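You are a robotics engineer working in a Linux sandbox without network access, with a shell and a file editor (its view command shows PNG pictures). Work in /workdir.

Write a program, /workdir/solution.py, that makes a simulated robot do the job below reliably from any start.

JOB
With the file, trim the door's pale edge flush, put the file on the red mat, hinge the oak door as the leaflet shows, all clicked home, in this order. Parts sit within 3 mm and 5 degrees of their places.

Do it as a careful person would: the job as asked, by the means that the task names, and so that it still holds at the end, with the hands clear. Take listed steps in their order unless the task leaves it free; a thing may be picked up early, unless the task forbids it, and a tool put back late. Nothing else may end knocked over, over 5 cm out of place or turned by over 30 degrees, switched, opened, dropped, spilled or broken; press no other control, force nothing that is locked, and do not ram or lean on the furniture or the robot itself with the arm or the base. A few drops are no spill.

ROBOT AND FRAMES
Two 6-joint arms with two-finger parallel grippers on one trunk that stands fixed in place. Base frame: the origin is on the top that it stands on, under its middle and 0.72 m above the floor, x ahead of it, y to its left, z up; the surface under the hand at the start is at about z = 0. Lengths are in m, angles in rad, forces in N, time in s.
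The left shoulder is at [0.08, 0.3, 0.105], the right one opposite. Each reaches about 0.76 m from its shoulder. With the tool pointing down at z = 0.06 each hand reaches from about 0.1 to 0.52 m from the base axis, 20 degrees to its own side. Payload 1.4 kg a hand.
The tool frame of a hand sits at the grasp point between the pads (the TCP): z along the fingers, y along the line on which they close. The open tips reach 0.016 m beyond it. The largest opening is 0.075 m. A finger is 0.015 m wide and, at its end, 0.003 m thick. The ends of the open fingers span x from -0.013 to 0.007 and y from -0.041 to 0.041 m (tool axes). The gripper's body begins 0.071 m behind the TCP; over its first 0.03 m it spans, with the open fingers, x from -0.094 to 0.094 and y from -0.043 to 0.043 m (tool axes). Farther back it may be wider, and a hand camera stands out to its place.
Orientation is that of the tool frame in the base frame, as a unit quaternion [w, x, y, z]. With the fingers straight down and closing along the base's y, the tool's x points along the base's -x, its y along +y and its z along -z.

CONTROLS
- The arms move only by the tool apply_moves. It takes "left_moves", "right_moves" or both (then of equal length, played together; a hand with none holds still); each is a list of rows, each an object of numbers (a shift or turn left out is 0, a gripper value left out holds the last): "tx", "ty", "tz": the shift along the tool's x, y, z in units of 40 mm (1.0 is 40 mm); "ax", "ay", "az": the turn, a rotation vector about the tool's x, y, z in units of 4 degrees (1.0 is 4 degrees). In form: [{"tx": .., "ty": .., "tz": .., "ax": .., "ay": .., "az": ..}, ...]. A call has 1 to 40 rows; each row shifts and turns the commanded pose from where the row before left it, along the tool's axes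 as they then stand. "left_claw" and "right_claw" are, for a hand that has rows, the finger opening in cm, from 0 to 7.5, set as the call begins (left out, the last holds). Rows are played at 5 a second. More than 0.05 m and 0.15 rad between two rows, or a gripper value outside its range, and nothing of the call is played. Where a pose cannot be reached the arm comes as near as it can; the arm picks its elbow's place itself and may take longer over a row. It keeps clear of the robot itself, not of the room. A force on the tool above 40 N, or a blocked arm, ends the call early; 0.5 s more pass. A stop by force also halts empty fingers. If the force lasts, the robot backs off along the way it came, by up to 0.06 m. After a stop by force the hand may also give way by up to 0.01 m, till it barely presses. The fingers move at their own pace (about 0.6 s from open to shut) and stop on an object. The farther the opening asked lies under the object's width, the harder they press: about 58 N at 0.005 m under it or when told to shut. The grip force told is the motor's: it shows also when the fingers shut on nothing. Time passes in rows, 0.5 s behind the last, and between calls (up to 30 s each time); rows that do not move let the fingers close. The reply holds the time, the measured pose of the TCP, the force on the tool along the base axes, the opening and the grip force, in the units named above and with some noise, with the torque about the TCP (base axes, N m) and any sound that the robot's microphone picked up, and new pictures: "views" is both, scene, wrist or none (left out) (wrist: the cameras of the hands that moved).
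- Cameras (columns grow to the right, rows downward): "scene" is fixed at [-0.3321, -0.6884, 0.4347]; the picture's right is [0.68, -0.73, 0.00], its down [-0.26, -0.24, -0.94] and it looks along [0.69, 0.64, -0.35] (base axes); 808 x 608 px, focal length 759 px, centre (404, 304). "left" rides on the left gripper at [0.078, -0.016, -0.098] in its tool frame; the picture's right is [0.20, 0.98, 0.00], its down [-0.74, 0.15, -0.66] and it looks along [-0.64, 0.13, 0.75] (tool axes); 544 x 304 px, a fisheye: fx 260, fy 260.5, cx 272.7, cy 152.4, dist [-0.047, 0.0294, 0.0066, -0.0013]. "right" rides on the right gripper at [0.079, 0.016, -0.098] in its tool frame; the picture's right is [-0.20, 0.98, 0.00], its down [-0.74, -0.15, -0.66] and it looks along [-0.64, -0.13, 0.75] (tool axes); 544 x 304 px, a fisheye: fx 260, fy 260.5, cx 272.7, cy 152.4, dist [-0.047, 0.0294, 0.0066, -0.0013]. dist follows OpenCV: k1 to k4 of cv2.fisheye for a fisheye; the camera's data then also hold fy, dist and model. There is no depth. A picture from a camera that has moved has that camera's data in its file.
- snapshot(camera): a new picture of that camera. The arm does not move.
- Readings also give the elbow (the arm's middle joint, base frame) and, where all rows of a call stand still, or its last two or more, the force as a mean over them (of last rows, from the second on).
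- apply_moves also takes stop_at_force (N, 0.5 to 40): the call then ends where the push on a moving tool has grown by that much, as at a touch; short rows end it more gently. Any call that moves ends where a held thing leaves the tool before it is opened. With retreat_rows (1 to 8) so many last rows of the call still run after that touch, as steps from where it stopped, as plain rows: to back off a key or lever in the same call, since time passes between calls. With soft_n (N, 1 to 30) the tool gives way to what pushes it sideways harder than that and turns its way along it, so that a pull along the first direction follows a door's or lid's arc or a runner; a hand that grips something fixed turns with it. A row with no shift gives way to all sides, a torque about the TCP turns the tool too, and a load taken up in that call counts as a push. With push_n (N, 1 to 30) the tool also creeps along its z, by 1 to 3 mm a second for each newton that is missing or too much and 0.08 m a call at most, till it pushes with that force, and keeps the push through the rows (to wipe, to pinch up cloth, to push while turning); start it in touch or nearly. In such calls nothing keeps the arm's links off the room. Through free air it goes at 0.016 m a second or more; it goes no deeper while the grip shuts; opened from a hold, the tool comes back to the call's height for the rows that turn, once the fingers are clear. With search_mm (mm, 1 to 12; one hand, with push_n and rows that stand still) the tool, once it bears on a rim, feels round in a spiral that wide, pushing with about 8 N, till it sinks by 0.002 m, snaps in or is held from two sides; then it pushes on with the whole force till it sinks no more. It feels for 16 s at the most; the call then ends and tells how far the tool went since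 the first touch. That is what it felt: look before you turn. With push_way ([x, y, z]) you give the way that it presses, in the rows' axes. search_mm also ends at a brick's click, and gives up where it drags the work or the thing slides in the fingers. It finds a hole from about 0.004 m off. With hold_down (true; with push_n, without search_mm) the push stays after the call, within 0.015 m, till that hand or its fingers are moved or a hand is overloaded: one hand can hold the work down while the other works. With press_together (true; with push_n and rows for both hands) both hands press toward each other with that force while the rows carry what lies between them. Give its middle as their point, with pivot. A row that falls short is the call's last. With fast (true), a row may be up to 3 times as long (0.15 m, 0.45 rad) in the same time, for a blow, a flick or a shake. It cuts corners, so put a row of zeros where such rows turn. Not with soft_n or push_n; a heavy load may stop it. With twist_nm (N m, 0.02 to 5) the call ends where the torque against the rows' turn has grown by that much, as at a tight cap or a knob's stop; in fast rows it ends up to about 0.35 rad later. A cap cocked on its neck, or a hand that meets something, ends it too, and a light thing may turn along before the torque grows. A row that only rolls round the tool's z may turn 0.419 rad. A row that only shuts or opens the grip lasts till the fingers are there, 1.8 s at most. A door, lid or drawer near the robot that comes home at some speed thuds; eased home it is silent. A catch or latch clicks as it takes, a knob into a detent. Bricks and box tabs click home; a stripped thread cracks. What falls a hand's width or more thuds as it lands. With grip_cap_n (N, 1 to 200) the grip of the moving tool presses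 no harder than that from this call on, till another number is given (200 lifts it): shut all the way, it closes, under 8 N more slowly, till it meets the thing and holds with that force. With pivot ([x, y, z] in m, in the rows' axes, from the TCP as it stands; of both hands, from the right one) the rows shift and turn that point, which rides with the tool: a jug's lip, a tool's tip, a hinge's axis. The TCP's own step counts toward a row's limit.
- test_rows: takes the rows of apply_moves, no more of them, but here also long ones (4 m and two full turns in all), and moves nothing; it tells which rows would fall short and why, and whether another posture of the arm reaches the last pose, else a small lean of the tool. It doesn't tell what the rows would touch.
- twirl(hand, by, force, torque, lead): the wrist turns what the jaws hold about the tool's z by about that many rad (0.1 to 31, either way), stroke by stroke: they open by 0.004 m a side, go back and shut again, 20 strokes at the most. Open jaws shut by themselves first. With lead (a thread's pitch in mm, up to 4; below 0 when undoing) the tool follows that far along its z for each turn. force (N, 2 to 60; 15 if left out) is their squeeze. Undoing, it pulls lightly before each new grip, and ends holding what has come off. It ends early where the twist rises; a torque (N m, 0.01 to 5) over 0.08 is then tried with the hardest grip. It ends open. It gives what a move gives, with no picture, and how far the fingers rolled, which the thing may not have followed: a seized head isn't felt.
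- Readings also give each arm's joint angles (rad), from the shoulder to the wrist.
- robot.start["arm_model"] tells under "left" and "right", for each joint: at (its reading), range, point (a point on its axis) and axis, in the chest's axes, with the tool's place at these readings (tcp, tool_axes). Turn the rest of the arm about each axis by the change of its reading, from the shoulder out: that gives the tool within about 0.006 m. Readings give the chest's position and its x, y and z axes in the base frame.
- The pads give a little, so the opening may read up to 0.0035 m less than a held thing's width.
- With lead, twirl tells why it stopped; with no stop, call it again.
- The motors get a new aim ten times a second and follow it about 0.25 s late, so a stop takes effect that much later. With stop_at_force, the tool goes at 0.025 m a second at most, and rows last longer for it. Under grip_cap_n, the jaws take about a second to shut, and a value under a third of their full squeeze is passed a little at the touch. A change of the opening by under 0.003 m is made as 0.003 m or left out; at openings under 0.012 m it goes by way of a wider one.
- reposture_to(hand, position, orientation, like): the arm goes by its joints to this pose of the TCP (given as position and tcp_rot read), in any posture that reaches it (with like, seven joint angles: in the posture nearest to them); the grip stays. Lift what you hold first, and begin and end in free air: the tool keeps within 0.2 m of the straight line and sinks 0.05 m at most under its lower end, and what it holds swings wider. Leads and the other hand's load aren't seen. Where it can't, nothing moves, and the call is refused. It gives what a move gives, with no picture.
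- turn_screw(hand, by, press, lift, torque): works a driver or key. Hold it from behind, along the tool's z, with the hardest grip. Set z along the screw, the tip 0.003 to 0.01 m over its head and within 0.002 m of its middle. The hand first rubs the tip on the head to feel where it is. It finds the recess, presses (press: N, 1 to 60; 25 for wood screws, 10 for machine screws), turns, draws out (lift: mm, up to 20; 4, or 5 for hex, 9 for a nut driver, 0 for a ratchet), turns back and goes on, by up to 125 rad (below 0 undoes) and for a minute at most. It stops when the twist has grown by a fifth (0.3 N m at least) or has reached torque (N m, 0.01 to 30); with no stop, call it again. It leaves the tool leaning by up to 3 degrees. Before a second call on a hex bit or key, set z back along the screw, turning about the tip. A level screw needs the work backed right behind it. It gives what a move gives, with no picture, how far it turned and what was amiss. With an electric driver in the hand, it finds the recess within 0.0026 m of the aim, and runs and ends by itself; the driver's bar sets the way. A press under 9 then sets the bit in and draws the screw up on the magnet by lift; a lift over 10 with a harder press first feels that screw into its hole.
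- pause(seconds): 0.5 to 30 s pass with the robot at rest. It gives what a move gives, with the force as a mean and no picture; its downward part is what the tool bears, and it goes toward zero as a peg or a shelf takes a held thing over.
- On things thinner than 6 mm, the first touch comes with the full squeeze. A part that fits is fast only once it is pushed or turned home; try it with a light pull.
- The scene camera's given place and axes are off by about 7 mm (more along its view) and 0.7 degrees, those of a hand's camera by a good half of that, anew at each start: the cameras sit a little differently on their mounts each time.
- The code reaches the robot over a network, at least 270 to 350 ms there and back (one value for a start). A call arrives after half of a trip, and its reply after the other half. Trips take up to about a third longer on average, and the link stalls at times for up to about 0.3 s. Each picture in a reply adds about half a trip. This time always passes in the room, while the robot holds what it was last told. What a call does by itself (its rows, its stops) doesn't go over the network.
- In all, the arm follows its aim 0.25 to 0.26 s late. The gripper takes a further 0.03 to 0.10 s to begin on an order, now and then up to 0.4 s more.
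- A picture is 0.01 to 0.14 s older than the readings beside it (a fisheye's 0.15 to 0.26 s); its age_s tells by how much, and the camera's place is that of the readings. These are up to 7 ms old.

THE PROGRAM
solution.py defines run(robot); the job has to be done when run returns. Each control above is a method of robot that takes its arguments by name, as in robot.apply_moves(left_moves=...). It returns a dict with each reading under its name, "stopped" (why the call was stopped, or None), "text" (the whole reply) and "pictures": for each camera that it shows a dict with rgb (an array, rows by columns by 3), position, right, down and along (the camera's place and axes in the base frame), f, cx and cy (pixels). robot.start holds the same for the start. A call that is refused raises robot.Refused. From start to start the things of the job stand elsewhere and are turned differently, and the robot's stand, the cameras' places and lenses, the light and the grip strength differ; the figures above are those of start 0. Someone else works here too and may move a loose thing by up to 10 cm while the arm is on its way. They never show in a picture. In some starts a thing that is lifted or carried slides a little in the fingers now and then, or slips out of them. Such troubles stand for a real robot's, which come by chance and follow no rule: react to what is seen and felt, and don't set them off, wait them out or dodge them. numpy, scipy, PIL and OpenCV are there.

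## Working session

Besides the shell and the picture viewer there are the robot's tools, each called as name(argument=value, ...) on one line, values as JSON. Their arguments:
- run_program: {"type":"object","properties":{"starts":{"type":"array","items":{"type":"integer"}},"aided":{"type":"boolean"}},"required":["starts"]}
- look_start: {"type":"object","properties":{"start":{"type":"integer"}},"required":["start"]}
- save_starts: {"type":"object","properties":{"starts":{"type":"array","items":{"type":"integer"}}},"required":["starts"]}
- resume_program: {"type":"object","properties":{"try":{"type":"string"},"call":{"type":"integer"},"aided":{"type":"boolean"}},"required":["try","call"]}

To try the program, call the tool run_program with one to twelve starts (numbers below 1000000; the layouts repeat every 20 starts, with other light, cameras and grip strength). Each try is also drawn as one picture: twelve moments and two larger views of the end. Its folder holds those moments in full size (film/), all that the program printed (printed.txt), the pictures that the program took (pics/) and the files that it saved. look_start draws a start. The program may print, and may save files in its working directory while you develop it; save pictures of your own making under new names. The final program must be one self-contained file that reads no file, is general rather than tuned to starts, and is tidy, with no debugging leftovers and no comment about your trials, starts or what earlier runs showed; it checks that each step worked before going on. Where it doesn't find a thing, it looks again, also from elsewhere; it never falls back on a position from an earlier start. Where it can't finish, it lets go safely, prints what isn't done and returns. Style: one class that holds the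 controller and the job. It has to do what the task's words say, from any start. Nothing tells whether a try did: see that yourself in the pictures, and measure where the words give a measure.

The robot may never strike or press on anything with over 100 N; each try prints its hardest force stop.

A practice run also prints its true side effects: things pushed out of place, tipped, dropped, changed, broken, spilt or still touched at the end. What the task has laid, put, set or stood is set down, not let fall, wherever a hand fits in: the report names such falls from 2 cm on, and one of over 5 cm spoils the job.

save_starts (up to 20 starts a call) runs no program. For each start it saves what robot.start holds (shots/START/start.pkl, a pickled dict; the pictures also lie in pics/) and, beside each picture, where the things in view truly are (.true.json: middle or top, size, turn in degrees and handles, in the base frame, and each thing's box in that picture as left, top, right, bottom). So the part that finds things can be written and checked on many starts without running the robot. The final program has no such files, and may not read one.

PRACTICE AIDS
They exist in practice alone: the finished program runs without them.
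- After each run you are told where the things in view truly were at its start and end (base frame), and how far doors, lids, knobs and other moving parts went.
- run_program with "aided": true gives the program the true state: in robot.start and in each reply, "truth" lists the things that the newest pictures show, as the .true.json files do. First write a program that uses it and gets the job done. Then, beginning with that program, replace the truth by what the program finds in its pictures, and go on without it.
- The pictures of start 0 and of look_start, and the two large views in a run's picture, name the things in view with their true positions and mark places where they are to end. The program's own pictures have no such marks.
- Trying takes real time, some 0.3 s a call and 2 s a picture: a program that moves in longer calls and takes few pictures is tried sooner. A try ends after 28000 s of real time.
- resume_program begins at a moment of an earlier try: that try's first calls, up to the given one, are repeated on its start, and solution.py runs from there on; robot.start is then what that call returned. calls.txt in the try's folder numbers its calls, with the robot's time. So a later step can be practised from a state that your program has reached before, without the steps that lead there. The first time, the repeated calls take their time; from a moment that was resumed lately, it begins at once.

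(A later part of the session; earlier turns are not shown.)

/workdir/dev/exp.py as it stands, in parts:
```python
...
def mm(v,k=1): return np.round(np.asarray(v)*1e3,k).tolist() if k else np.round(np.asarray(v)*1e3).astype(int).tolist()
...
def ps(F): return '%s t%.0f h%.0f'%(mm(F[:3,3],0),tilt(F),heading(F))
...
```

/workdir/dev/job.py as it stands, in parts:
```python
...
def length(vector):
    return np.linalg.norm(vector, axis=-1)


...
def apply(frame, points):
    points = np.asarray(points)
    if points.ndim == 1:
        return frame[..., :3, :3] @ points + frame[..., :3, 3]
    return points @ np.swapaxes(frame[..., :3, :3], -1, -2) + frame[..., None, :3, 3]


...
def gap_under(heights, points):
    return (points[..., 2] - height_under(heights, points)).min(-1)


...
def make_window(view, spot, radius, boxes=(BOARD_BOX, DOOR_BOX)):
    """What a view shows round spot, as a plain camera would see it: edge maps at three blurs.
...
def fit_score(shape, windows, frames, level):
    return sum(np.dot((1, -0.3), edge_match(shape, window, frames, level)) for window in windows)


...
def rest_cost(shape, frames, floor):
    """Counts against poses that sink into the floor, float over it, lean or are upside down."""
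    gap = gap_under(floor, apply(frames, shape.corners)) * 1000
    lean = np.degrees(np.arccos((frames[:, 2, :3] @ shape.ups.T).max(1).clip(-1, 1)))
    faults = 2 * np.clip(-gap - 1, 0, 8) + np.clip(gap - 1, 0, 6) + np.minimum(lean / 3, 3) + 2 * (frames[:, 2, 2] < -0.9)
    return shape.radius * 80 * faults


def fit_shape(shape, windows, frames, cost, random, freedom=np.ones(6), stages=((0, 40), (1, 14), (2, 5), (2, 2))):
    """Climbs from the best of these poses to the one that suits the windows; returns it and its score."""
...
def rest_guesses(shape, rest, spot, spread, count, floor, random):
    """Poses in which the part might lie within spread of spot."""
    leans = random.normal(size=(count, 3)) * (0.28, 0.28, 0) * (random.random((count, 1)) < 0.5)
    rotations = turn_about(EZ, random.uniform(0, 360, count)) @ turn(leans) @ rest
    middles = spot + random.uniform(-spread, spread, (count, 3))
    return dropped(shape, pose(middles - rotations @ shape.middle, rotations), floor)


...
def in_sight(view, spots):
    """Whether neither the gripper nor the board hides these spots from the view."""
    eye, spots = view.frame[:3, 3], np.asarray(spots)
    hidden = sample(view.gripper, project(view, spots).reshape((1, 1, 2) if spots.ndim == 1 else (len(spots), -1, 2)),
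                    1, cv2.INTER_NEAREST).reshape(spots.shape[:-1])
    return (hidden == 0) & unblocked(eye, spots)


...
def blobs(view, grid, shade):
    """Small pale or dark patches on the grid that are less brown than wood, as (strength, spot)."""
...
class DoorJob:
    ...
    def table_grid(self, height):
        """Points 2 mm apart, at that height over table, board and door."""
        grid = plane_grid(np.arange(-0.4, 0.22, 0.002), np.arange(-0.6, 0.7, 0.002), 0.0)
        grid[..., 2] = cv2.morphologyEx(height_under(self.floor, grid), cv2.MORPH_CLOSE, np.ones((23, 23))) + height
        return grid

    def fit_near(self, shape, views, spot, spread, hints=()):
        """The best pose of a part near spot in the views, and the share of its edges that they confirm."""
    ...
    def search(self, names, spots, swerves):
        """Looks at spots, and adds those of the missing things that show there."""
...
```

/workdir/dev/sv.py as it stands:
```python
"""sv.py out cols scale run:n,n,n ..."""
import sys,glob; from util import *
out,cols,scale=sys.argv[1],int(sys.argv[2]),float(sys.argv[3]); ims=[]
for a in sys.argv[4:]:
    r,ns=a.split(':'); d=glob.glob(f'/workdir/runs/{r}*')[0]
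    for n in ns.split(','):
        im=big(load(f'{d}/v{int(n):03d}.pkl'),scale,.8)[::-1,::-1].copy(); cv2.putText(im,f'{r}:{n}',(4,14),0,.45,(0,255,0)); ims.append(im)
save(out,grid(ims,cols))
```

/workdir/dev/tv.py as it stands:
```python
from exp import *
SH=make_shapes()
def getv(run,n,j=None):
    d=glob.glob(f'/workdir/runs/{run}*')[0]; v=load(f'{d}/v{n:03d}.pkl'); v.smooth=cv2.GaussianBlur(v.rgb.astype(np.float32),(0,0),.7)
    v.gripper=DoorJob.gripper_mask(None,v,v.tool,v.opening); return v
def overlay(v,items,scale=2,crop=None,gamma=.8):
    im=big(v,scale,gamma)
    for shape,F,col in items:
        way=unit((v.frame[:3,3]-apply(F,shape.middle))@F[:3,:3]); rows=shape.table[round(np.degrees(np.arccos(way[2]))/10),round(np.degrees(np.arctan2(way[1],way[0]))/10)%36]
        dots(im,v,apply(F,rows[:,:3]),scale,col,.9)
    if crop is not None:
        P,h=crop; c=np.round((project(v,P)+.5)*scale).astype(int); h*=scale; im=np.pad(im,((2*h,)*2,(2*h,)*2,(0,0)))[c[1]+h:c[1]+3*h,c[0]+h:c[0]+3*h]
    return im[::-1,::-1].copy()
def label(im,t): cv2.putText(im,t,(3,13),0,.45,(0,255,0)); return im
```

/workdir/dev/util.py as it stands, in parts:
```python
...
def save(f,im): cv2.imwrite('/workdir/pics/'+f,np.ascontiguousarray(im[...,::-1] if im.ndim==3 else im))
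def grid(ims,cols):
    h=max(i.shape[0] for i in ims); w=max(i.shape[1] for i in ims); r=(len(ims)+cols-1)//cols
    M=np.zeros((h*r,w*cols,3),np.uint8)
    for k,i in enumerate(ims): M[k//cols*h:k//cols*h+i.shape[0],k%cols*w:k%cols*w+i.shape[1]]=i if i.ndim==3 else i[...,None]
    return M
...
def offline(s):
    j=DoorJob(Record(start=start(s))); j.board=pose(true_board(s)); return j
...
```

```bash
cd /workdir/dev; sed -n 50,100p ../runs/031_start162/trace.txt | cut -c1-170; sed -n 88,135p ../runs/031_start161/trace.txt | cut -c1-170; OMP_NUM_THREADS=1 python sv.py a.png 3 1 031_start162:83,85,86,87,88,89
```

```text
142 v61   shake drift [-0.8, 0.1, -0.4] seen [-0.8, -0.2, 0.5, -0.2, 0.4, 0.1] agree 0.91 err [-1.0, -0.1, -0.2] t0 y-90.0
   hinge push 16 False [0.6, -1.0, 16.8]
   hinge push 22 False [0.4, -0.2, 22.0]
   hinge push 28 False [0.8, -0.6, 26.3]
149 PLAN hinge [-119, 234, 18] t0 h0 c 0.4 left g15/0.0 y0 p8 s0 -> [28, 85, 50] t0 h0 y-0 p8 s0 final
150 v62 hover hinge [-119, 235, 18] t0 h0 share 0.26 err [-0.0, -0.3, 0.3] t0 y-90.0 moved [-0.2, 0.2, 0.0, 0.0, -0.0, -0.1]
152  shut miss [-0.2, 0.5, 0.3, 0.1, 0.0, 0.0] w 0.0154
154 !! stopped in row 9 (left hand): the held thing left the tool; the commanded pose is now the measured one
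162 v67 examine hinge [-41, 190, 34] t21 h-0 share 0.31 err [0.2, 0.7, 0.3] t19 y-90.0
162 PLAN hinge [-41, 190, 34] t21 h-0 c 0.5 left g15/0.0 y-0 p-1 s0 -> [28, 85, 50] t0 h0 y-0 p20 s0 final
163 v68 hover hinge [-42, 190, 34] t21 h-0 share 0.27 err [-0.0, 0.6, 0.3] t19 y-90.0 moved [-0.2, -0.1, 0.0, -0.0, -0.0, 0.1]
168  shut miss [1.1, -0.3, -0.4, -0.1, -0.2, -0.2] w 0.0154
170 v69  in hand [-0.3, 0.1, -2.3] share 0.19 agree 0.90 [27, 85, 71] t2 h-0 err [-0.6, -0.0, 1.2] t2 y-90.0
172 v70  in hand [0.5, -0.5, 3.4] share 0.18 agree 0.88 [27, 85, 53] t4 h0 err [-0.9, -0.2, 1.9] t5 y-90.0
172 v70   shake drift [0.6, -0.8, -6.7] seen [-1.0, -0.2, -7.8, 0.2, 4.1, 0.2] agree 0.88 err [-0.9, -0.2, 1.9] t5 y-90.0
173 v71  in hand [0.1, -0.0, 0.2] share 0.17 agree 0.93 [27, 85, 51] t0 h-0 err [-0.7, 0.1, 1.8] t1 y-90.0
173 v71   shake drift [-0.2, 0.9, 1.6] seen [-0.5, 0.1, 1.4, -0.1, 0.1, -0.0] agree 0.93 err [-0.7, 0.1, 1.8] t1 y-90.0
   hinge push 16 False [-0.3, -0.5, 15.6]
   hinge push 22 False [0.2, 0.2, 21.6]
   hinge push 28 False [-0.7, -0.3, 27.5]
180 PLAN pin [1, 442, 12] t0 h37 c 0.8 left g13/0.0 y82 p12 s-0 -> [18, -109, 53] t0 h-60 y-60 p12 s0 final
181 v72 hover pin [1, 442, 12] t0 h82 share 0.36 err [0.5, -0.7, -0.2] t0 y-108.0 moved [-0.1, 0.3, 0.0, 0.0, 0.0, 0.0]
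186  shut miss [0.5, 0.3, -1.0, 0.0, 0.1, -0.2] w 0.0115
188    yaw -0.085 4.0 0.097
190 v74   shake drift [-0.7, 0.8, 0.9] seen [-1.7, 0.3, 0.0, 0.2, 0.4, -0.2] agree 0.83 err [-0.0, 1.7, -0.4] t0 y109.0
192 v75   shake drift [-4.3, -4.9, -2.5] seen [-6.1, -5.7, -2.7, -1.0, 1.0, -0.6] agree 0.78 err [-1.1, 2.2, -0.1] t1 y109.0
194    yaw -0.085 2.0 0.069
196 v77   shake drift [0.3, 1.2, 0.8] seen [-0.4, 1.2, -0.2, 0.3, 0.0, 0.2] agree 0.86 err [-0.8, 1.4, -0.6] t0 y110.0
198 v78   shake drift [-8.6, -2.4, -3.3] seen [-11.4, -3.6, -2.7, -0.5, 1.7, -0.5] agree 0.87 err [-1.0, 2.9, -0.1] t2 y109.0
200    yaw -0.085 -1.0 0.041
208 v82 examine hinge [28, -84, 49] t0 h-7 share 0.28 err [-0.4, -0.0, -1.1] t0 y-97.0
208 PLAN hinge [28, -84, 49] t0 h-7 c 0.8 left g15/0.0 y-7 p20 s0 -> [28, -85, 50] t0 h0 y-0 p20 s0 final
209 v83 hover hinge [28, -84, 49] t0 h-7 share 0.20 err [-0.3, -0.3, -1.1] t0 y-97.0 moved [0.1, -0.3, 0.0, 0.0, 0.0, 0.0]
213  shut miss [0.5, -0.5, 1.6, -0.2, -0.1, 0.0] w 0.0154
215 !! stopped in row 5 (left hand): the held thing left the tool; the commanded pose is now the measured one
224 v88 examine hinge [-49, -309, 38] t41 h35 share -0.03 err [-78.2, -214.3, -3.3] t33 y-89.0
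233 v96 examine hinge [-188, -71, 60] t47 h76 share 0.03 err [-229.7, 35.6, 9.4] t33 y-89.0
266 v121 examine hinge [-84, 173, 46] t57 h3 share -0.00 err [-111.9, 83.6, -5.8] t0 y-90.0
268 v123 examine hinge [-182, -90, 51] t59 h-103 share -0.02 err [-235.1, -30.8, 14.1] t33 y-89.0
270 v125 examine hinge [42, -132, 66] t24 h166 share -0.02 err [-30.7, -44.4, 34.1] t33 y-89.0
273    look v128 agree 0.00 twist [0.0, 0.0, 0.0]
302 v150 examine hinge [-12, -89, 67] t34 h89 share -0.02 err [-60.5, 19.4, 23.8] t33 y-89.0
328 v169 examine hinge [-39, 173, 46] t56 h-179 share 0.02 err [-117.3, 81.9, -8.0] t0 y-90.0
330 v171 examine hinge [-191, -143, 61] t44 h84 share -0.03 err [-236.1, -35.3, 15.3] t33 y-89.0
333    look v174 agree 0.00 twist [0.0, 0.0, 0.0]
RESULT None
end call 347 real 2587 wait 2307 cpu 201
198    push 18 [0.6, 0.0, -2.6] F [-0.7, -0.5, 15.2]
199 !!  heard: snap
199    push 22 [0.7, 0.0, -5.9] F [-1.7, 0.5, 18.6]
203 PLAN pin [-185, 249, 11] t0 h75 c 9.1 left g13/3.2 y0 p-32 s0 -> [-50, 290, 30] t0 h-90 y-90 p-32 s0 stage
204 v79 hover pin [-185, 249, 11] t0 h0 share 0.51 err [0.5, -0.4, -1.1] t0 y-127.0 moved [-0.1, -0.4, 0.0, 0.0, 0.0, 0.0]
209  shut miss [-3.3, 0.4, 2.8, 0.2, 1.2, 0.2] w 0.0113
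218 v82 examine pin [-49, 291, 29] t0 h-10 share 0.24 err [0.1, -0.1, -1.3] t0 y141.0
218 PLAN pin [-49, 291, 29] t0 h-10 c 0.3 left g13/0.0 y-10 p4 s-0 -> [18, 109, 53] t0 h-45 y-45 p4 s0 final
219 v83 hover pin [-48, 291, 29] t0 h-10 share 0.38 err [0.6, -0.3, -1.3] t0 y141.0 moved [0.4, -0.2, 0.0, 0.0, 0.0, 0.0]
222  shut miss [0.4, 0.3, -1.4, 0.2, 0.1, 0.4] w 0.0113
226 v85   shake drift [-1.8, 4.4, -0.7] seen [-1.6, 4.8, -2.1, 0.9, 0.9, 0.2] agree 0.91 err [0.4, -3.1, -2.5] t1 y106.0
230 v87   shake drift [-1.1, 2.0, -0.9] seen [-1.6, 2.2, -2.0, 0.6, 0.4, -0.0] agree 0.87 err [0.7, -3.1, -2.4] t1 y106.0
231 v88   shake drift [-1.9, 3.4, -0.2] seen [-1.4, 3.8, -0.1, 0.9, 0.3, 0.0] agree 0.88 err [0.6, -3.2, -2.5] t1 y106.0
232    push 18 [0.8, 0.0, 1.4] F [0.0, 0.1, 18.5]
233    push 22 [0.9, 0.1, 1.8] F [0.2, -0.9, 21.6]
234    push 26 [0.8, 0.2, 1.9] F [0.2, -0.2, 25.8]
236 v89   shake drift [-0.5, 3.1, 0.5] seen [-1.3, 2.1, 0.5, 0.7, 0.0, 0.0] agree 0.89 err [0.7, -2.9, -2.6] t1 y106.0
237    push 18 [0.5, -0.5, 1.4] F [0.7, 0.8, 17.7]
238    push 22 [0.3, -0.9, 1.8] F [-0.9, -0.6, 21.5]
239    push 26 [0.1, -1.1, 1.9] F [0.4, -0.6, 25.3]
248    tap [ 9.81 -7.62  7.97]
249 !! stopped in row 4 (left hand): the force on the tool passed its limit at 40 N (the readings are from after the stop); the commanded pose is now the measured one
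255    tap [-10.11   0.62   1.8 ]
256 !! stopped in row 3 (left hand): the force on the tool passed its limit at 40 N (the readings are from after the stop); the commanded pose is now the measured one
263    tap [-8.08 13.64 -9.63]
266 v94 examine pin [11, 108, 60] t148 h37 share 0.10 err [-8.1, 47.4, 8.9] t1 y-161.0
271 v99 examine pin [-127, 164, 47] t90 h-4 share 0.05 err [-145.1, 103.8, -4.8] t1 y-161.0
273 v101 examine pin [57, 38, 29] t145 h-64 share -0.05 err [38.0, -21.5, -22.6] t1 y-161.0
291 v115 examine pin [25, 98, 47] t114 h-77 share 0.04 err [5.5, 39.2, -4.7] t1 y-161.0
293 v117 examine pin [129, 57, 29] t33 h14 share -0.11 err [64.0, -39.0, 3.0] t91 y33.0
296 v119 examine pin [120, -169, 29] t22 h26 share -0.10 err [102.0, -58.8, -23.6] t0 y-133.0
298 v121 examine pin [88, 54, 23] t90 h67 share -0.10 err [22.2, -41.5, -2.1] t91 y33.0
300 v123 examine pin [74, -163, 31] t0 h35 share -0.06 err [55.9, -52.8, -22.3] t0 y-133.0
302 v125 examine pin [78, -98, 28] t38 h33 share 0.00 err [60.2, 12.2, -24.5] t0 y-133.0
306    look v128 agree 0.57 twist [0.1, 0.2, 0.1]
320 v138 examine pin [128, -236, 29] t180 h-43 share 0.03 err [110.2, -126.3, -21.8] t0 y-133.0
323 v140 examine pin [-5, 302, 28] t144 h-42 share -0.02 err [-71.7, 206.8, 4.4] t91 y33.0
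332 v147 examine pin [12, 108, 60] t152 h36 share 0.08 err [-7.7, 47.8, 9.5] t1 y-161.0
335 v149 examine pin [75, -171, 29] t23 h4 share -0.07 err [57.0, -60.7, -23.8] t0 y-133.0
338 v151 examine pin [11, 102, 61] t118 h76 share 0.06 err [-8.4, 41.1, 9.5] t1 y-161.0
340    look v153 agree 0.33 twist [-0.3, -0.2, -0.4]
341    look v154 agree 0.00 twist [0.0, 0.0, 0.0]
354 v164 examine pin [130, -229, 32] t143 h-23 share 0.02 err [111.1, -119.2, -19.2] t0 y-133.0
365 v172 examine pin [-165, 138, 48] t90 h88 share 0.06 err [-184.0, 79.2, -3.7] t1 y-161.0
367 v174 examine pin [10, 103, 61] t117 h74 share 0.09 err [-8.9, 41.7, 9.6] t1 y-161.0
377 v182 examine pin [123, 71, 29] t41 h4 share -0.10 err [58.0, -24.9, 3.4] t91 y33.0
379 v184 examine pin [32, 104, 54] t77 h-11 share 0.03 err [-33.2, 8.2, 29.1] t91 y33.0
381 v186 examine pin [85, 67, 30] t52 h-4 share -0.05 err [20.2, -29.5, 4.0] t91 y33.0
```

View /workdir/pics/a.png

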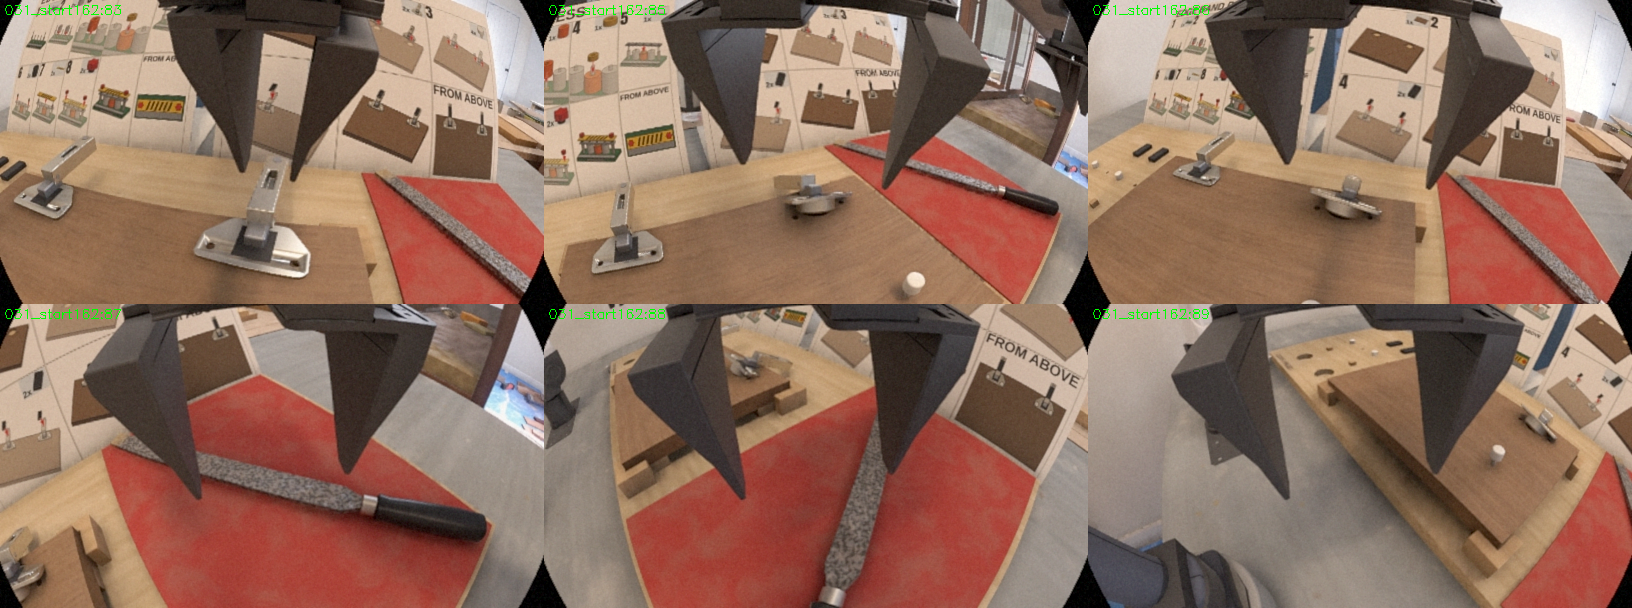

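```bash
cd /workdir/dev; cat > t90.py <<'E'
from tv import *
import sys
run='031_start161'; P=np.array([.065,.096,.025]); ims=[]
j=offline(1); j.board=np.eye(4); g=j.table_grid(.012)
for n in range(92,188):
    try: v=getv(run,n)
    except Exception: continue
    if in_sight(v,P) and length(v.frame[:3,3]-P)<.35:
        b=[(round(float(s),2),mm(p-P,0)) for s,p in blobs(v,g,1) if length(p-P)<.025]
        print(n,mm(v.frame[:3,3],0),'d %.2f'%length(v.frame[:3,3]-P),b)
        ims.append(label(overlay(v,[],3,(P,40)),str(n)))
save('a.png',grid(ims[:24],6))
E
OMP_NUM_THREADS=1 python t90.py
```

```text
93 [-17, 204, 198] d 0.22 [(0.18, [-1, -18, 5])]
95 [-19, 271, 246] d 0.29 [(0.21, [-1, 6, 5])]
100 [28, 129, 173] d 0.16 [(0.21, [-1, 6, 5])]
114 [-3, 198, 206] d 0.22 [(0.14, [1, 2, 5])]
116 [74, 161, 160] d 0.15 [(0.17, [3, 0, 5])]
117 [27, 16, 162] d 0.16 [(0.45, [-3, 22, 5])]
121 [47, -52, 162] d 0.20 [(0.09, [5, 8, 5])]
125 [18, -193, 192] d 0.34 []
126 [-57, 319, 236] d 0.33 [(0.11, [1, 2, 5])]
131 [-28, 190, 217] d 0.23 [(0.09, [-1, 6, 5])]
146 [-19, 211, 210] d 0.23 [(0.25, [-1, -18, 5])]
150 [-18, 204, 206] d 0.23 [(0.14, [-1, -18, 5])]
152 [-43, 239, 234] d 0.28 [(0.11, [1, 6, 5])]
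157 [-14, -69, 192] d 0.25 []
173 [-29, 206, 212] d 0.24 []
181 [70, 163, 157] d 0.15 [(0.43, [-1, 4, 5])]
182 [21, 19, 159] d 0.16 [(0.45, [-3, 22, 5])]
183 [-4, 201, 205] d 0.22 [(0.13, [-1, -18, 5]), (0.15, [3, 0, 5])]
185 [57, 150, 177] d 0.16 [(0.43, [-3, 6, 5])]
```

View /workdir/pics/a.png

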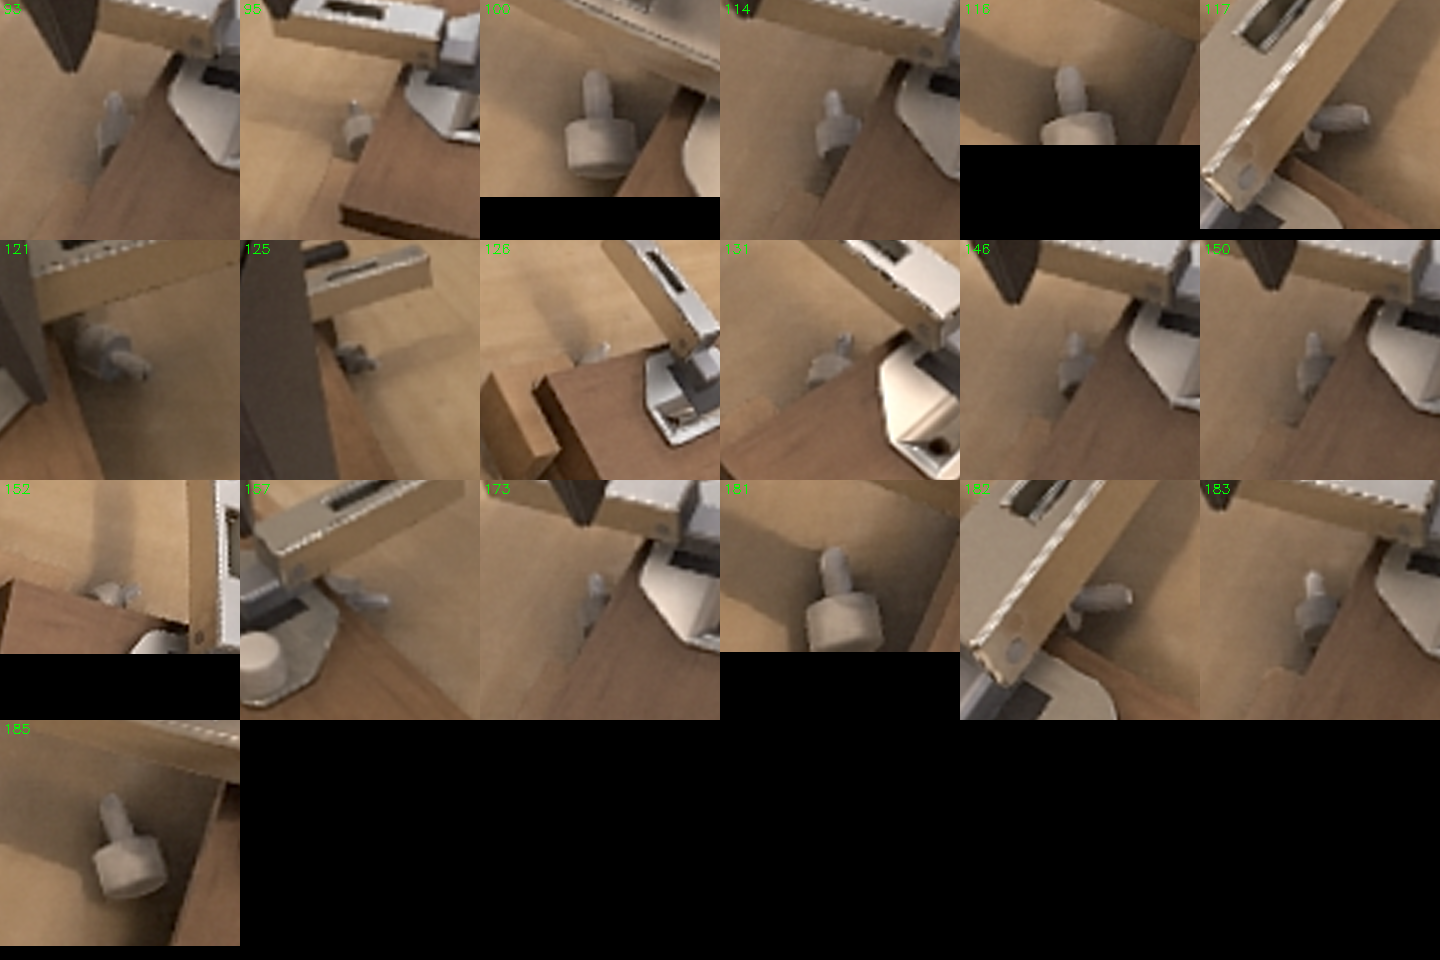

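```bash
cd /workdir/dev; cat > t91.py <<'E'
from tv import *
run='031_start162'; P=np.array([.052,-.083,.047]); ims=[]
j=offline(2); j.board=np.eye(4); g=j.table_grid(.012); S=j.shapes['hinge']
V=[getv(run,n) for n in (84,85,86)]
for v in V:
    print(mm(v.frame[:3,3],0),in_sight(v,P),[[(round(float(s),2),mm(p-P,0)) for s,p in blobs(v,g,sh) if length(p-P)<.06] for sh in (1,-1)])
for spot,spread in ((P,.008),(P+(-.02,0,.01),.028),(P+(-.02,0.02,.01),.028),(P+(-.03,-0.01,.01),.028)):
  for k in range(2):
    t=time.time(); F,sh=j.fit_near(S,V,spot,spread); print(ps(F),mm(apply(F,S.middle)-P,0),'%.2f'%sh,'%.1fs'%(time.time()-t))
  ims+=[overlay(v,[(S,F,(0,255,0))],3,(P,55)) for v in V]
save('a.png',grid(ims,6))
E
OMP_NUM_THREADS=1 python t91.py
```

```text
[14, 108, 199] True [[(0.43, [-38, -1, 15]), (0.59, [-24, 17, 15]), (0.67, [-22, -11, 15]), (0.1, [-12, 45, 15]), (0.22, [2, -55, 6]), (0.2, [20, 3, -17])], [(0.58, [-28, 33, 15]), (0.3, [-12, 15, 15]), (0.23, [14, 17, -17]), (0.18, [18, -19, -17]), (0.15, [36, -3, -17])]]
[-126, 20, 203] False [[(0.68, [-42, 11, 15]), (0.19, [-32, -19, 15]), (0.31, [-26, 19, 15]), (0.22, [-14, -7, 15]), (0.14, [-10, -27, 15]), (0.21, [6, -57, 6]), (0.08, [26, -29, -17]), (0.1, [44, -37, -17])], [(0.43, [-44, -13, 15]), (0.68, [-42, 27, 15]), (0.26, [-20, 7, 15]), (0.25, [36, -9, -17])]]
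[-153, -114, 204] False [[(0.45, [-42, -1, 15]), (0.43, [-34, -19, 15]), (0.43, [-26, 15, 15]), (0.16, [54, 3, -17])], [(0.46, [-46, -23, 15]), (0.5, [-44, 17, 15]), (0.1, [-28, 49, 15]), (0.27, [-22, -9, 15]), (0.14, [34, 3, -17])]]
[25, -80, 60] t35 h-1 [-3, 2, 3] 0.07 0.3s
[23, -80, 61] t33 h7 [-5, 5, 5] 0.07 0.3s
[22, -72, 66] t37 h8 [-5, 13, 11] 0.00 0.6s
[25, -79, 59] t35 h6 [-2, 5, 3] 0.07 0.6s
[26, -83, 59] t33 h3 [-2, 1, 2] 0.04 0.6s
[21, -72, 66] t31 h144 [-46, 23, 36] -0.00 0.6s
[25, -84, 58] t36 h-1 [-3, -2, 1] 0.05 0.7s
[23, -71, 66] t33 h14 [-4, 16, 12] -0.00 0.6s
```

View /workdir/pics/a.png

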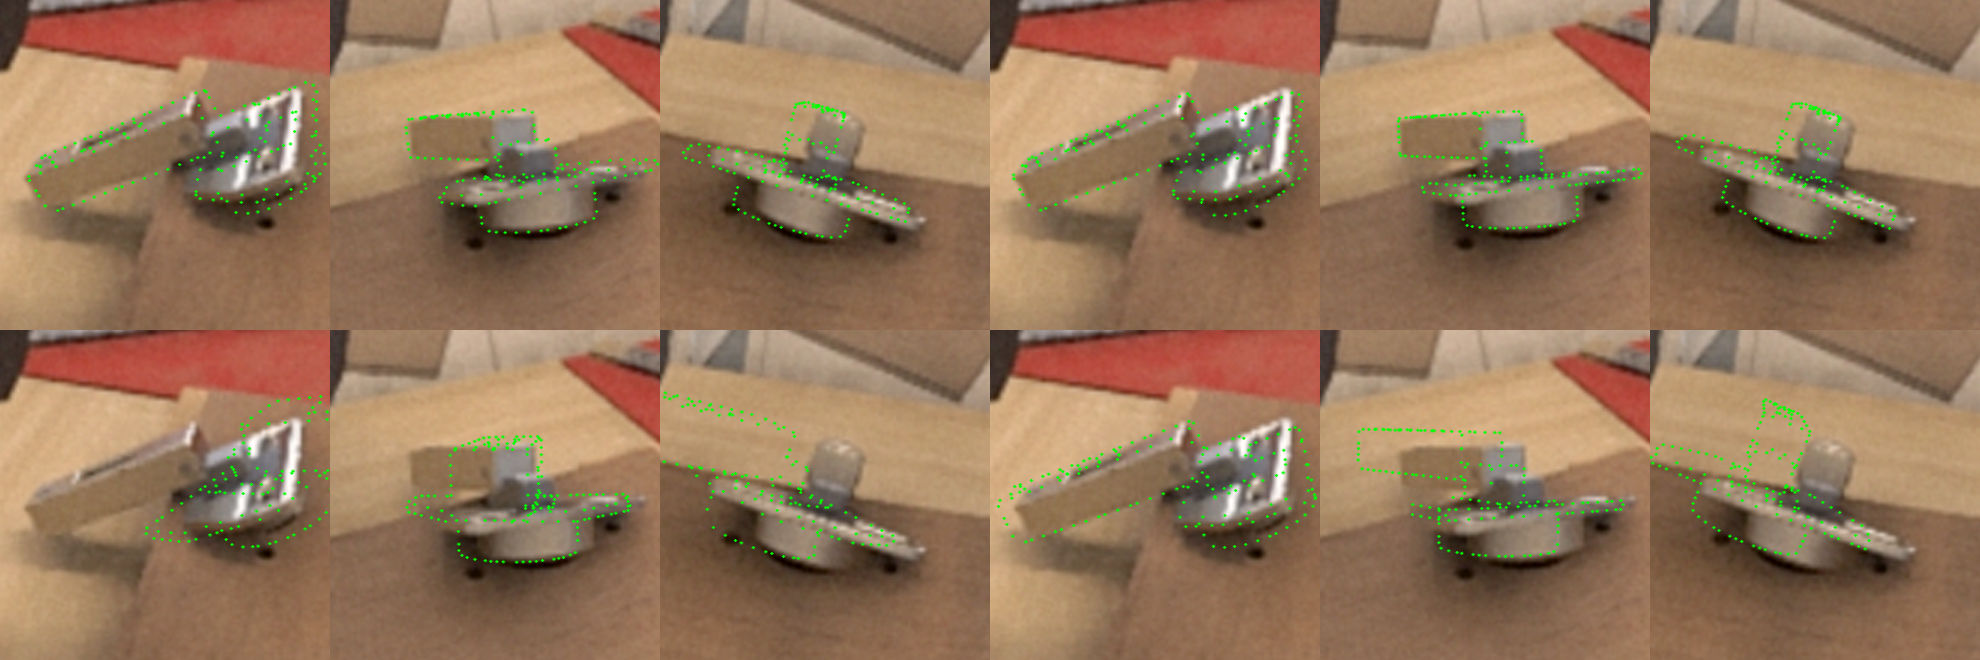

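```bash
cd /workdir/dev; cat > t91.py <<'E'
from tv import *
run='031_start162'; P=np.array([.052,-.083,.047]); ims=[]
j=offline(2); j.board=np.eye(4); g=j.table_grid(.012); S=j.shapes['hinge']
V=[getv(run,n) for n in (84,85,86)]
print([(v.agree,mm(v.twist[:3])) for v in V])
W=[make_window(v,P,S.radius+.02) for v in V]
fr=rest_guesses(S,S.rests[0],P,.008,6000,j.floor,j.random)
for k in range(3):
    F,sc=fit_shape(S,W,fr,lambda t:0*t[:,0,0],j.random)
    F,sc=fit_shape(S,W,F[None],lambda t:0*t[:,0,0],j.random)
    print(ps(F),mm(apply(F,S.middle)-P),sc/3/S.table[...,6].sum(-1).mean(),rest_cost(S,F[None],j.floor),gap_under(j.floor,apply(F,S.corners)),[fit_score(S,[w],F[None],2)/S.table[...,6].sum(-1).mean() for w in W],S.table[...,6].sum(-1).mean())
ims+=[overlay(v,[(S,F,(0,255,0))],4,(P,55)) for v in V]
save('a.png',grid(ims,3))
E
OMP_NUM_THREADS=1 python t91.py
```

```text
[(np.float64(0.6707912985713239), [0.8, -0.7, -1.1]), (np.float64(0.7283393968746017), [0.2, 2.5, 0.9]), (np.float64(0.8567407063260123), [-0.2, -1.1, 0.4])]
[28, -84, 56] t33 h8 [-0.0, 0.7, 0.6] 0.1354991161501703 [59.16] -0.006026338773510553 [array([0.13]), array([0.19]), array([0.08])] 490.15967
[28, -84, 56] t33 h8 [-0.0, 0.7, 0.6] 0.1356201505309076 [59.87] -0.006103743169166023 [array([0.13]), array([0.19]), array([0.08])] 490.15967
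[28, -84, 56] t33 h9 [0.1, 1.4, 0.7] 0.1353801550435475 [61.49] -0.006283334227453613 [array([0.12]), array([0.2]), array([0.08])] 490.15967
```

View /workdir/pics/a.png

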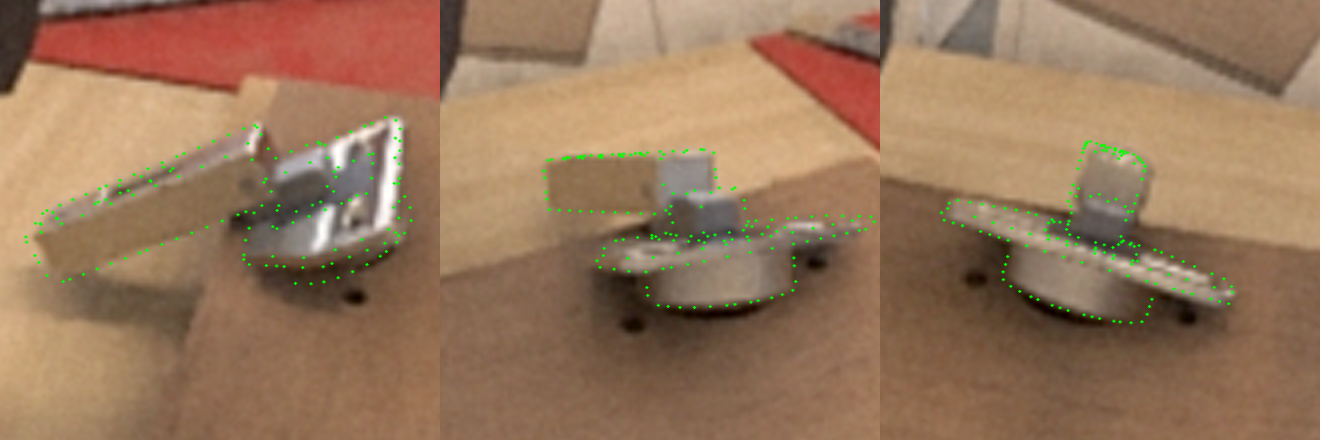

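```bash
cd /workdir/dev; cat > t92.py <<'E'
import glob,re,numpy as np
D={}
for f in sorted(glob.glob('/workdir/runs/0*/trace.txt')):
    if int(f.split('/')[3][:3])<29: continue
    for l in open(f):
        m=re.search(r'examine (\w+) (\[.*?\]) t(\d+).*share (\S+) err \[(.*?)\] t(\d+)',l)
        if m:
            e=np.linalg.norm(eval('['+m[5]+']')); ok=e<(12 if m[1]=='file' else 5)
            D.setdefault((m[1],ok),[]).append((float(m[4]),f.split('/')[3][-3:],m[2],round(e)))
for k in sorted(D):
    s=sorted(D[k],reverse=not k[1]); print(k,len(s),np.percentile([x[0] for x in s],[5,25,50,75,95]).round(2)); print('    ',s[:9])
E
python t92.py
```

```text
('cover', np.False_) 167 [-0.02  0.04  0.09  0.16  0.21]
     [(0.23, '139', '[-158, 100, 50]', 292), (0.22, '139', '[-161, -70, 51]', 229), (0.22, '139', '[-161, -62, 51]', 230), (0.22, '139', '[-161, -57, 50]', 230), (0.21, '139', '[-161, -82, 51]', 228), (0.21, '139', '[-161, -75, 51]', 229), (0.21, '139', '[-161, -66, 50]', 229), (0.21, '139', '[-158, 99, 42]', 292), (0.21, '139', '[-158, 100, 43]', 293)]
('cover', np.True_) 71 [0.15 0.28 0.4  0.52 0.53]
     [(0.12, '134', '[87, -83, 26]', 4), (0.13, '134', '[88, -83, 25]', 5), (0.14, '134', '[87, -83, 26]', 4), (0.14, '134', '[87, -84, 26]', 3), (0.15, '134', '[87, -83, 27]', 3), (0.17, '134', '[88, -82, 25]', 5), (0.18, '134', '[87, -83, 26]', 4), (0.19, '134', '[84, -84, 23]', 1), (0.19, '134', '[85, -84, 28]', 3)]
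('file', np.False_) 99 [0.16 0.66 0.73 0.8  0.91]
     [(0.92, '169', '[3, -303, 29]', 80), (0.91, '177', '[2, -300, 29]', 77), (0.91, '177', '[0, -304, 29]', 78), (0.91, '177', '[-1, -303, 29]', 77), (0.91, '174', '[0, -305, 29]', 78), (0.91, '169', '[0, -303, 29]', 79), (0.91, '169', '[0, -302, 29]', 80), (0.91, '169', '[-2, -305, 29]', 80), (0.91, '169', '[-2, -305, 29]', 80)]
('hinge', np.False_) 8 [-0.03 -0.02 -0.02  0.    0.03]
     [(0.03, '162', '[-188, -71, 60]', 233), (0.02, '162', '[-39, 173, 46]', 143), (-0.0, '162', '[-84, 173, 46]', 140), (-0.02, '162', '[42, -132, 66]', 64), (-0.02, '162', '[-182, -90, 51]', 238), (-0.02, '162', '[-12, -89, 67]', 68), (-0.03, '162', '[-49, -309, 38]', 228), (-0.03, '162', '[-191, -143, 61]', 239)]
('hinge', np.True_) 55 [0.26 0.28 0.3  0.32 0.36]
     [(0.22, '132', '[12, 448, 15]', 1), (0.24, '163', '[-119, 335, 19]', 1), (0.26, '163', '[-120, 235, 18]', 1), (0.26, '176', '[-119, 335, 18]', 1), (0.27, '120', '[-121, 235, 18]', 2), (0.27, '128', '[-119, 334, 18]', 1), (0.27, '134', '[-119, 334, 18]', 1), (0.27, '136', '[-120, 334, 19]', 1), (0.27, '167', '[-121, 235, 19]', 2)]
('pin', np.False_) 98 [-0.1  -0.04  0.02  0.06  0.11]
     [(0.14, '120', '[-66, -349, 25]', 564), (0.13, '177', '[-139, 319, 26]', 140), (0.11, '177', '[12, 111, 62]', 5), (0.11, '177', '[-166, 136, 49]', 184), (0.11, '170', '[-162, 141, 46]', 142), (0.11, '167', '[-164, 138, 48]', 182), (0.1, '177', '[-165, 138, 49]', 101), (0.1, '171', '[-166, 138, 50]', 176), (0.1, '170', '[-162, 141, 46]', 142)]
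('pin', np.True_) 124 [0.2  0.27 0.32 0.43 0.55]
     [(0.12, '177', '[16, 111, 58]', 2), (0.14, '163', '[0, 254, 18]', 2), (0.14, '163', '[1, 210, 17]', 1), (0.14, '163', '[1, 299, 18]', 1), (0.15, '174', '[16, 62, 59]', 1), (0.16, '174', '[16, 62, 59]', 1), (0.2, '171', '[17, -110, 58]', 1), (0.21, '134', '[-124, 285, 28]', 0), (0.22, '174', '[39, 443, 6]', 1)]
```

```bash
cd /workdir/dev; grep -v "in hand\|stroked" ../runs/031_start163/trace.txt | sed -n 1,200p | grep -n "file\|!!\|RESULT" | cut -c1-170 | head -24; echo; grep -v "in hand\|stroked" ../runs/031_start160/trace.txt | grep "file\|!!\|RESULT" | cut -c1-170 | head -30
```

```text
16:35 v33 examine file False share 0.00 no truth
17:48 v46 examine file False share 0.00 no truth
18:54 v52 examine file [-218, 311, 21] t5 h-176 share 0.14 err [-140.3, 621.4, -0.3] t1 y30.0
19:62 v60 examine file False share 0.00 no truth
20:63 v61 examine file False share 0.00 no truth
21:76 v74 examine file False share 0.00 no truth
22:88 v86 examine file False share 0.00 no truth
23:89 v87 examine file False share 0.00 no truth
24:102 v100 examine file False share 0.00 no truth
25:108 v106 examine file [-218, 312, 21] t5 h-176 share 0.14 err [-140.4, 621.5, -0.3] t1 y30.0
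26:116 v114 examine file False share 0.00 no truth
27:RESULT None

45 v37 examine file [-6, -310, 29] t2 h31 share 0.75 err [-72.5, -45.3, 2.8] t1 y30.0
47 v38 hover file [-2, -307, 29] t2 h29 share 0.22 err [-69.9, -40.3, 2.8] t1 y30.0 moved [3.8, 2.9, 0.0, 0.0, 0.0, -1.7]
87 v47 examine file [-2, -309, 29] t2 h30 share 0.75 err [-72.6, -44.5, 2.8] t1 y30.0
89 v48 hover file [2, -306, 29] t2 h28 share 0.22 err [-70.0, -39.3, 2.8] t1 y30.0 moved [4.0, 2.8, 0.0, -0.0, -0.0, -2.0]
110 v53 examine file [-3, -310, 29] t2 h31 share 0.72 err [-72.9, -46.3, 2.8] t1 y30.0
112 v54 hover file [2, -306, 29] t2 h29 share 0.23 err [-69.3, -40.0, 2.8] t1 y30.0 moved [5.0, 3.9, 0.0, 0.0, -0.0, -2.0]
132 v59 examine file [-3, -310, 29] t2 h31 share 0.74 err [-74.0, -46.3, 2.8] t1 y30.0
134 v60 hover file [1, -304, 29] t2 h32 share 0.16 err [-69.6, -41.0, 2.8] t1 y30.0 moved [4.0, 6.1, 0.0, 0.0, 0.0, 0.6]
179 v68 examine file [0, -310, 29] t2 h32 share 0.75 err [-73.1, -46.2, 2.8] t1 y31.0
181 v69 hover file [6, -308, 29] t2 h29 share 0.24 err [-69.8, -40.6, 2.8] t1 y31.0 moved [5.3, 2.0, 0.0, -0.0, 0.0, -3.0]
202 v74 examine file [-4, -308, 29] t2 h31 share 0.75 err [-73.5, -45.5, 2.8] t1 y30.0
204 v75 hover file [1, -305, 29] t2 h29 share 0.22 err [-70.1, -39.7, 2.8] t1 y30.0 moved [4.7, 3.4, 0.0, -0.0, 0.0, -2.0]
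227 v80 examine file [122, 158, 39] t11 h0 share 0.24 err [179.3, 99.0, -2.7] t16 y-22.0
233 v84 examine file [-6, -8, 56] t3 h-33 share 0.18 err [63.3, -24.3, 3.1] t16 y-22.0
250 v96 examine file [122, 164, 37] t10 h3 share 0.19 err [179.4, 101.0, -5.3] t16 y-22.0
298 v131 examine file [122, 163, 39] t11 h2 share 0.23 err [179.6, 100.7, -3.4] t16 y-22.0
298 PLAN file [122, 163, 39] t11 h2 c 3.3 right g25/0.0 y2 p37 s0 -> [0, -305, 29] t2 h30 y30 p46 s0 final
300 v132 hover file [129, 161, 39] t11 h-1 share 0.05 err [186.6, 102.7, -3.4] t16 y-22.0 moved [7.1, -1.7, 0.0, -0.0, 0.0, -2.8]
303 v134 examine file [-94, 35, 53] t0 h-29 share 0.26 err [-29.0, 12.9, -4.3] t16 y-22.0
303 PLAN file [-94, 35, 53] t0 h-29 c inf left g25/0.0 y-29 p-0 s0 -> [-94, 35, 53] t0 h-29 y-29 p-0 s0 stage
304 v135 examine file [124, 170, 36] t10 h5 share 0.16 err [181.9, 104.1, -6.9] t16 y-22.0
319 v146 examine file [123, 164, 37] t10 h3 share 0.21 err [179.9, 101.1, -5.3] t16 y-22.0
319 PLAN file [123, 164, 37] t10 h3 c 2.8 right g25/0.0 y3 p33 s0 -> [0, -305, 29] t2 h30 y30 p42 s0 final
321 v147 hover file [119, 164, 37] t10 h4 share -0.10 err [176.6, 99.1, -5.3] t16 y-22.0 moved [-3.5, 0.3, 0.0, 0.0, -0.0, 1.7]
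324 v149 examine file [-99, 38, 53] t0 h-28 share 0.26 err [-33.1, 15.8, -4.3] t16 y-22.0
324 PLAN file [-99, 38, 53] t0 h-28 c inf left g25/0.0 y-28 p-0 s0 -> [-99, 38, 53] t0 h-28 y-28 p-0 s0 stage
325 v150 examine file [124, 168, 36] t10 h4 share 0.16 err [181.0, 103.0, -6.9] t16 y-22.0
329 v154 examine file [108, 153, 41] t12 h-2 share 0.16 err [165.7, 96.2, 0.3] t16 y-22.0
341 v162 examine file [124, 165, 37] t11 h3 share 0.22 err [181.2, 101.4, -5.3] t16 y-22.0
341 PLAN file [124, 165, 37] t11 h3 c 3.3 right g25/0.0 y3 p38 s0 -> [0, -305, 29] t2 h30 y30 p46 s0 final
```

```bash
cd /workdir/dev; OMP_NUM_THREADS=1 python sv.py a.png 3 1 031_start163:32,33,34 031_start160:77,78,79,80,83,84; cat ../runs/031_start163/trace.txt | head -24 | cut -c1-150
```

```text
12    look v10 agree 0.82 twist [3.5, -0.1, 0.3]
16 v14 examine hinge [-120, 235, 18] t0 h-0 share 0.26 err [-0.4, 0.1, 0.3] t0 y-90.0
18 v16 examine hinge [-119, 335, 19] t0 h2 share 0.24 err [0.6, 0.6, 1.0] t0 y-90.0
20 v18 examine pin [0, 254, 18] t0 h45 share 0.14 err [0.1, -1.5, 0.2] t0 y-90.0
22 v20 examine pin [-164, -138, 48] t90 h94 share 0.05 err [-163.9, -346.5, 30.7] t0 y-90.0
24 v22 examine pin [1, 299, 18] t0 h3 share 0.14 err [0.8, -0.6, -0.4] t0 y-90.0
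26    look v24 agree 0.93 twist [-2.1, -4.1, -5.0]
26 v24 examine pin [1, 210, 17] t0 h-152 share 0.14 err [0.5, 0.1, -0.6] t0 y-90.0
28 v26 examine pin [-118, 212, 23] t90 h53 share 0.06 err [-118.4, 1.4, 6.3] t0 y-90.0
30 v28 examine pin [-151, 150, 51] t90 h-82 share -0.02 err [-150.8, -61.2, 34.5] t0 y-90.0
30 v28 examine pin False share 0.00 no truth
32 v30 examine cover [75, 284, 19] t0 h-178 share 0.39 err [0.3, -1.2, 0.2] t0 y-90.0
34    look v32 agree 0.78 twist [-0.5, -2.5, -7.5]
34 v32 examine cover [77, 236, 18] t0 h-0 share 0.40 err [2.1, 0.8, -0.7] t0 y-90.0
checkpoint trim call 34 real 285 wait 164 cpu 45
35 v33 examine file False share 0.00 no truth
48 v46 examine file False share 0.00 no truth
54 v52 examine file [-218, 311, 21] t5 h-176 share 0.14 err [-140.3, 621.4, -0.3] t1 y30.0
62 v60 examine file False share 0.00 no truth
63 v61 examine file False share 0.00 no truth
76 v74 examine file False share 0.00 no truth
88 v86 examine file False share 0.00 no truth
89 v87 examine file False share 0.00 no truth
102 v100 examine file False share 0.00 no truth
```

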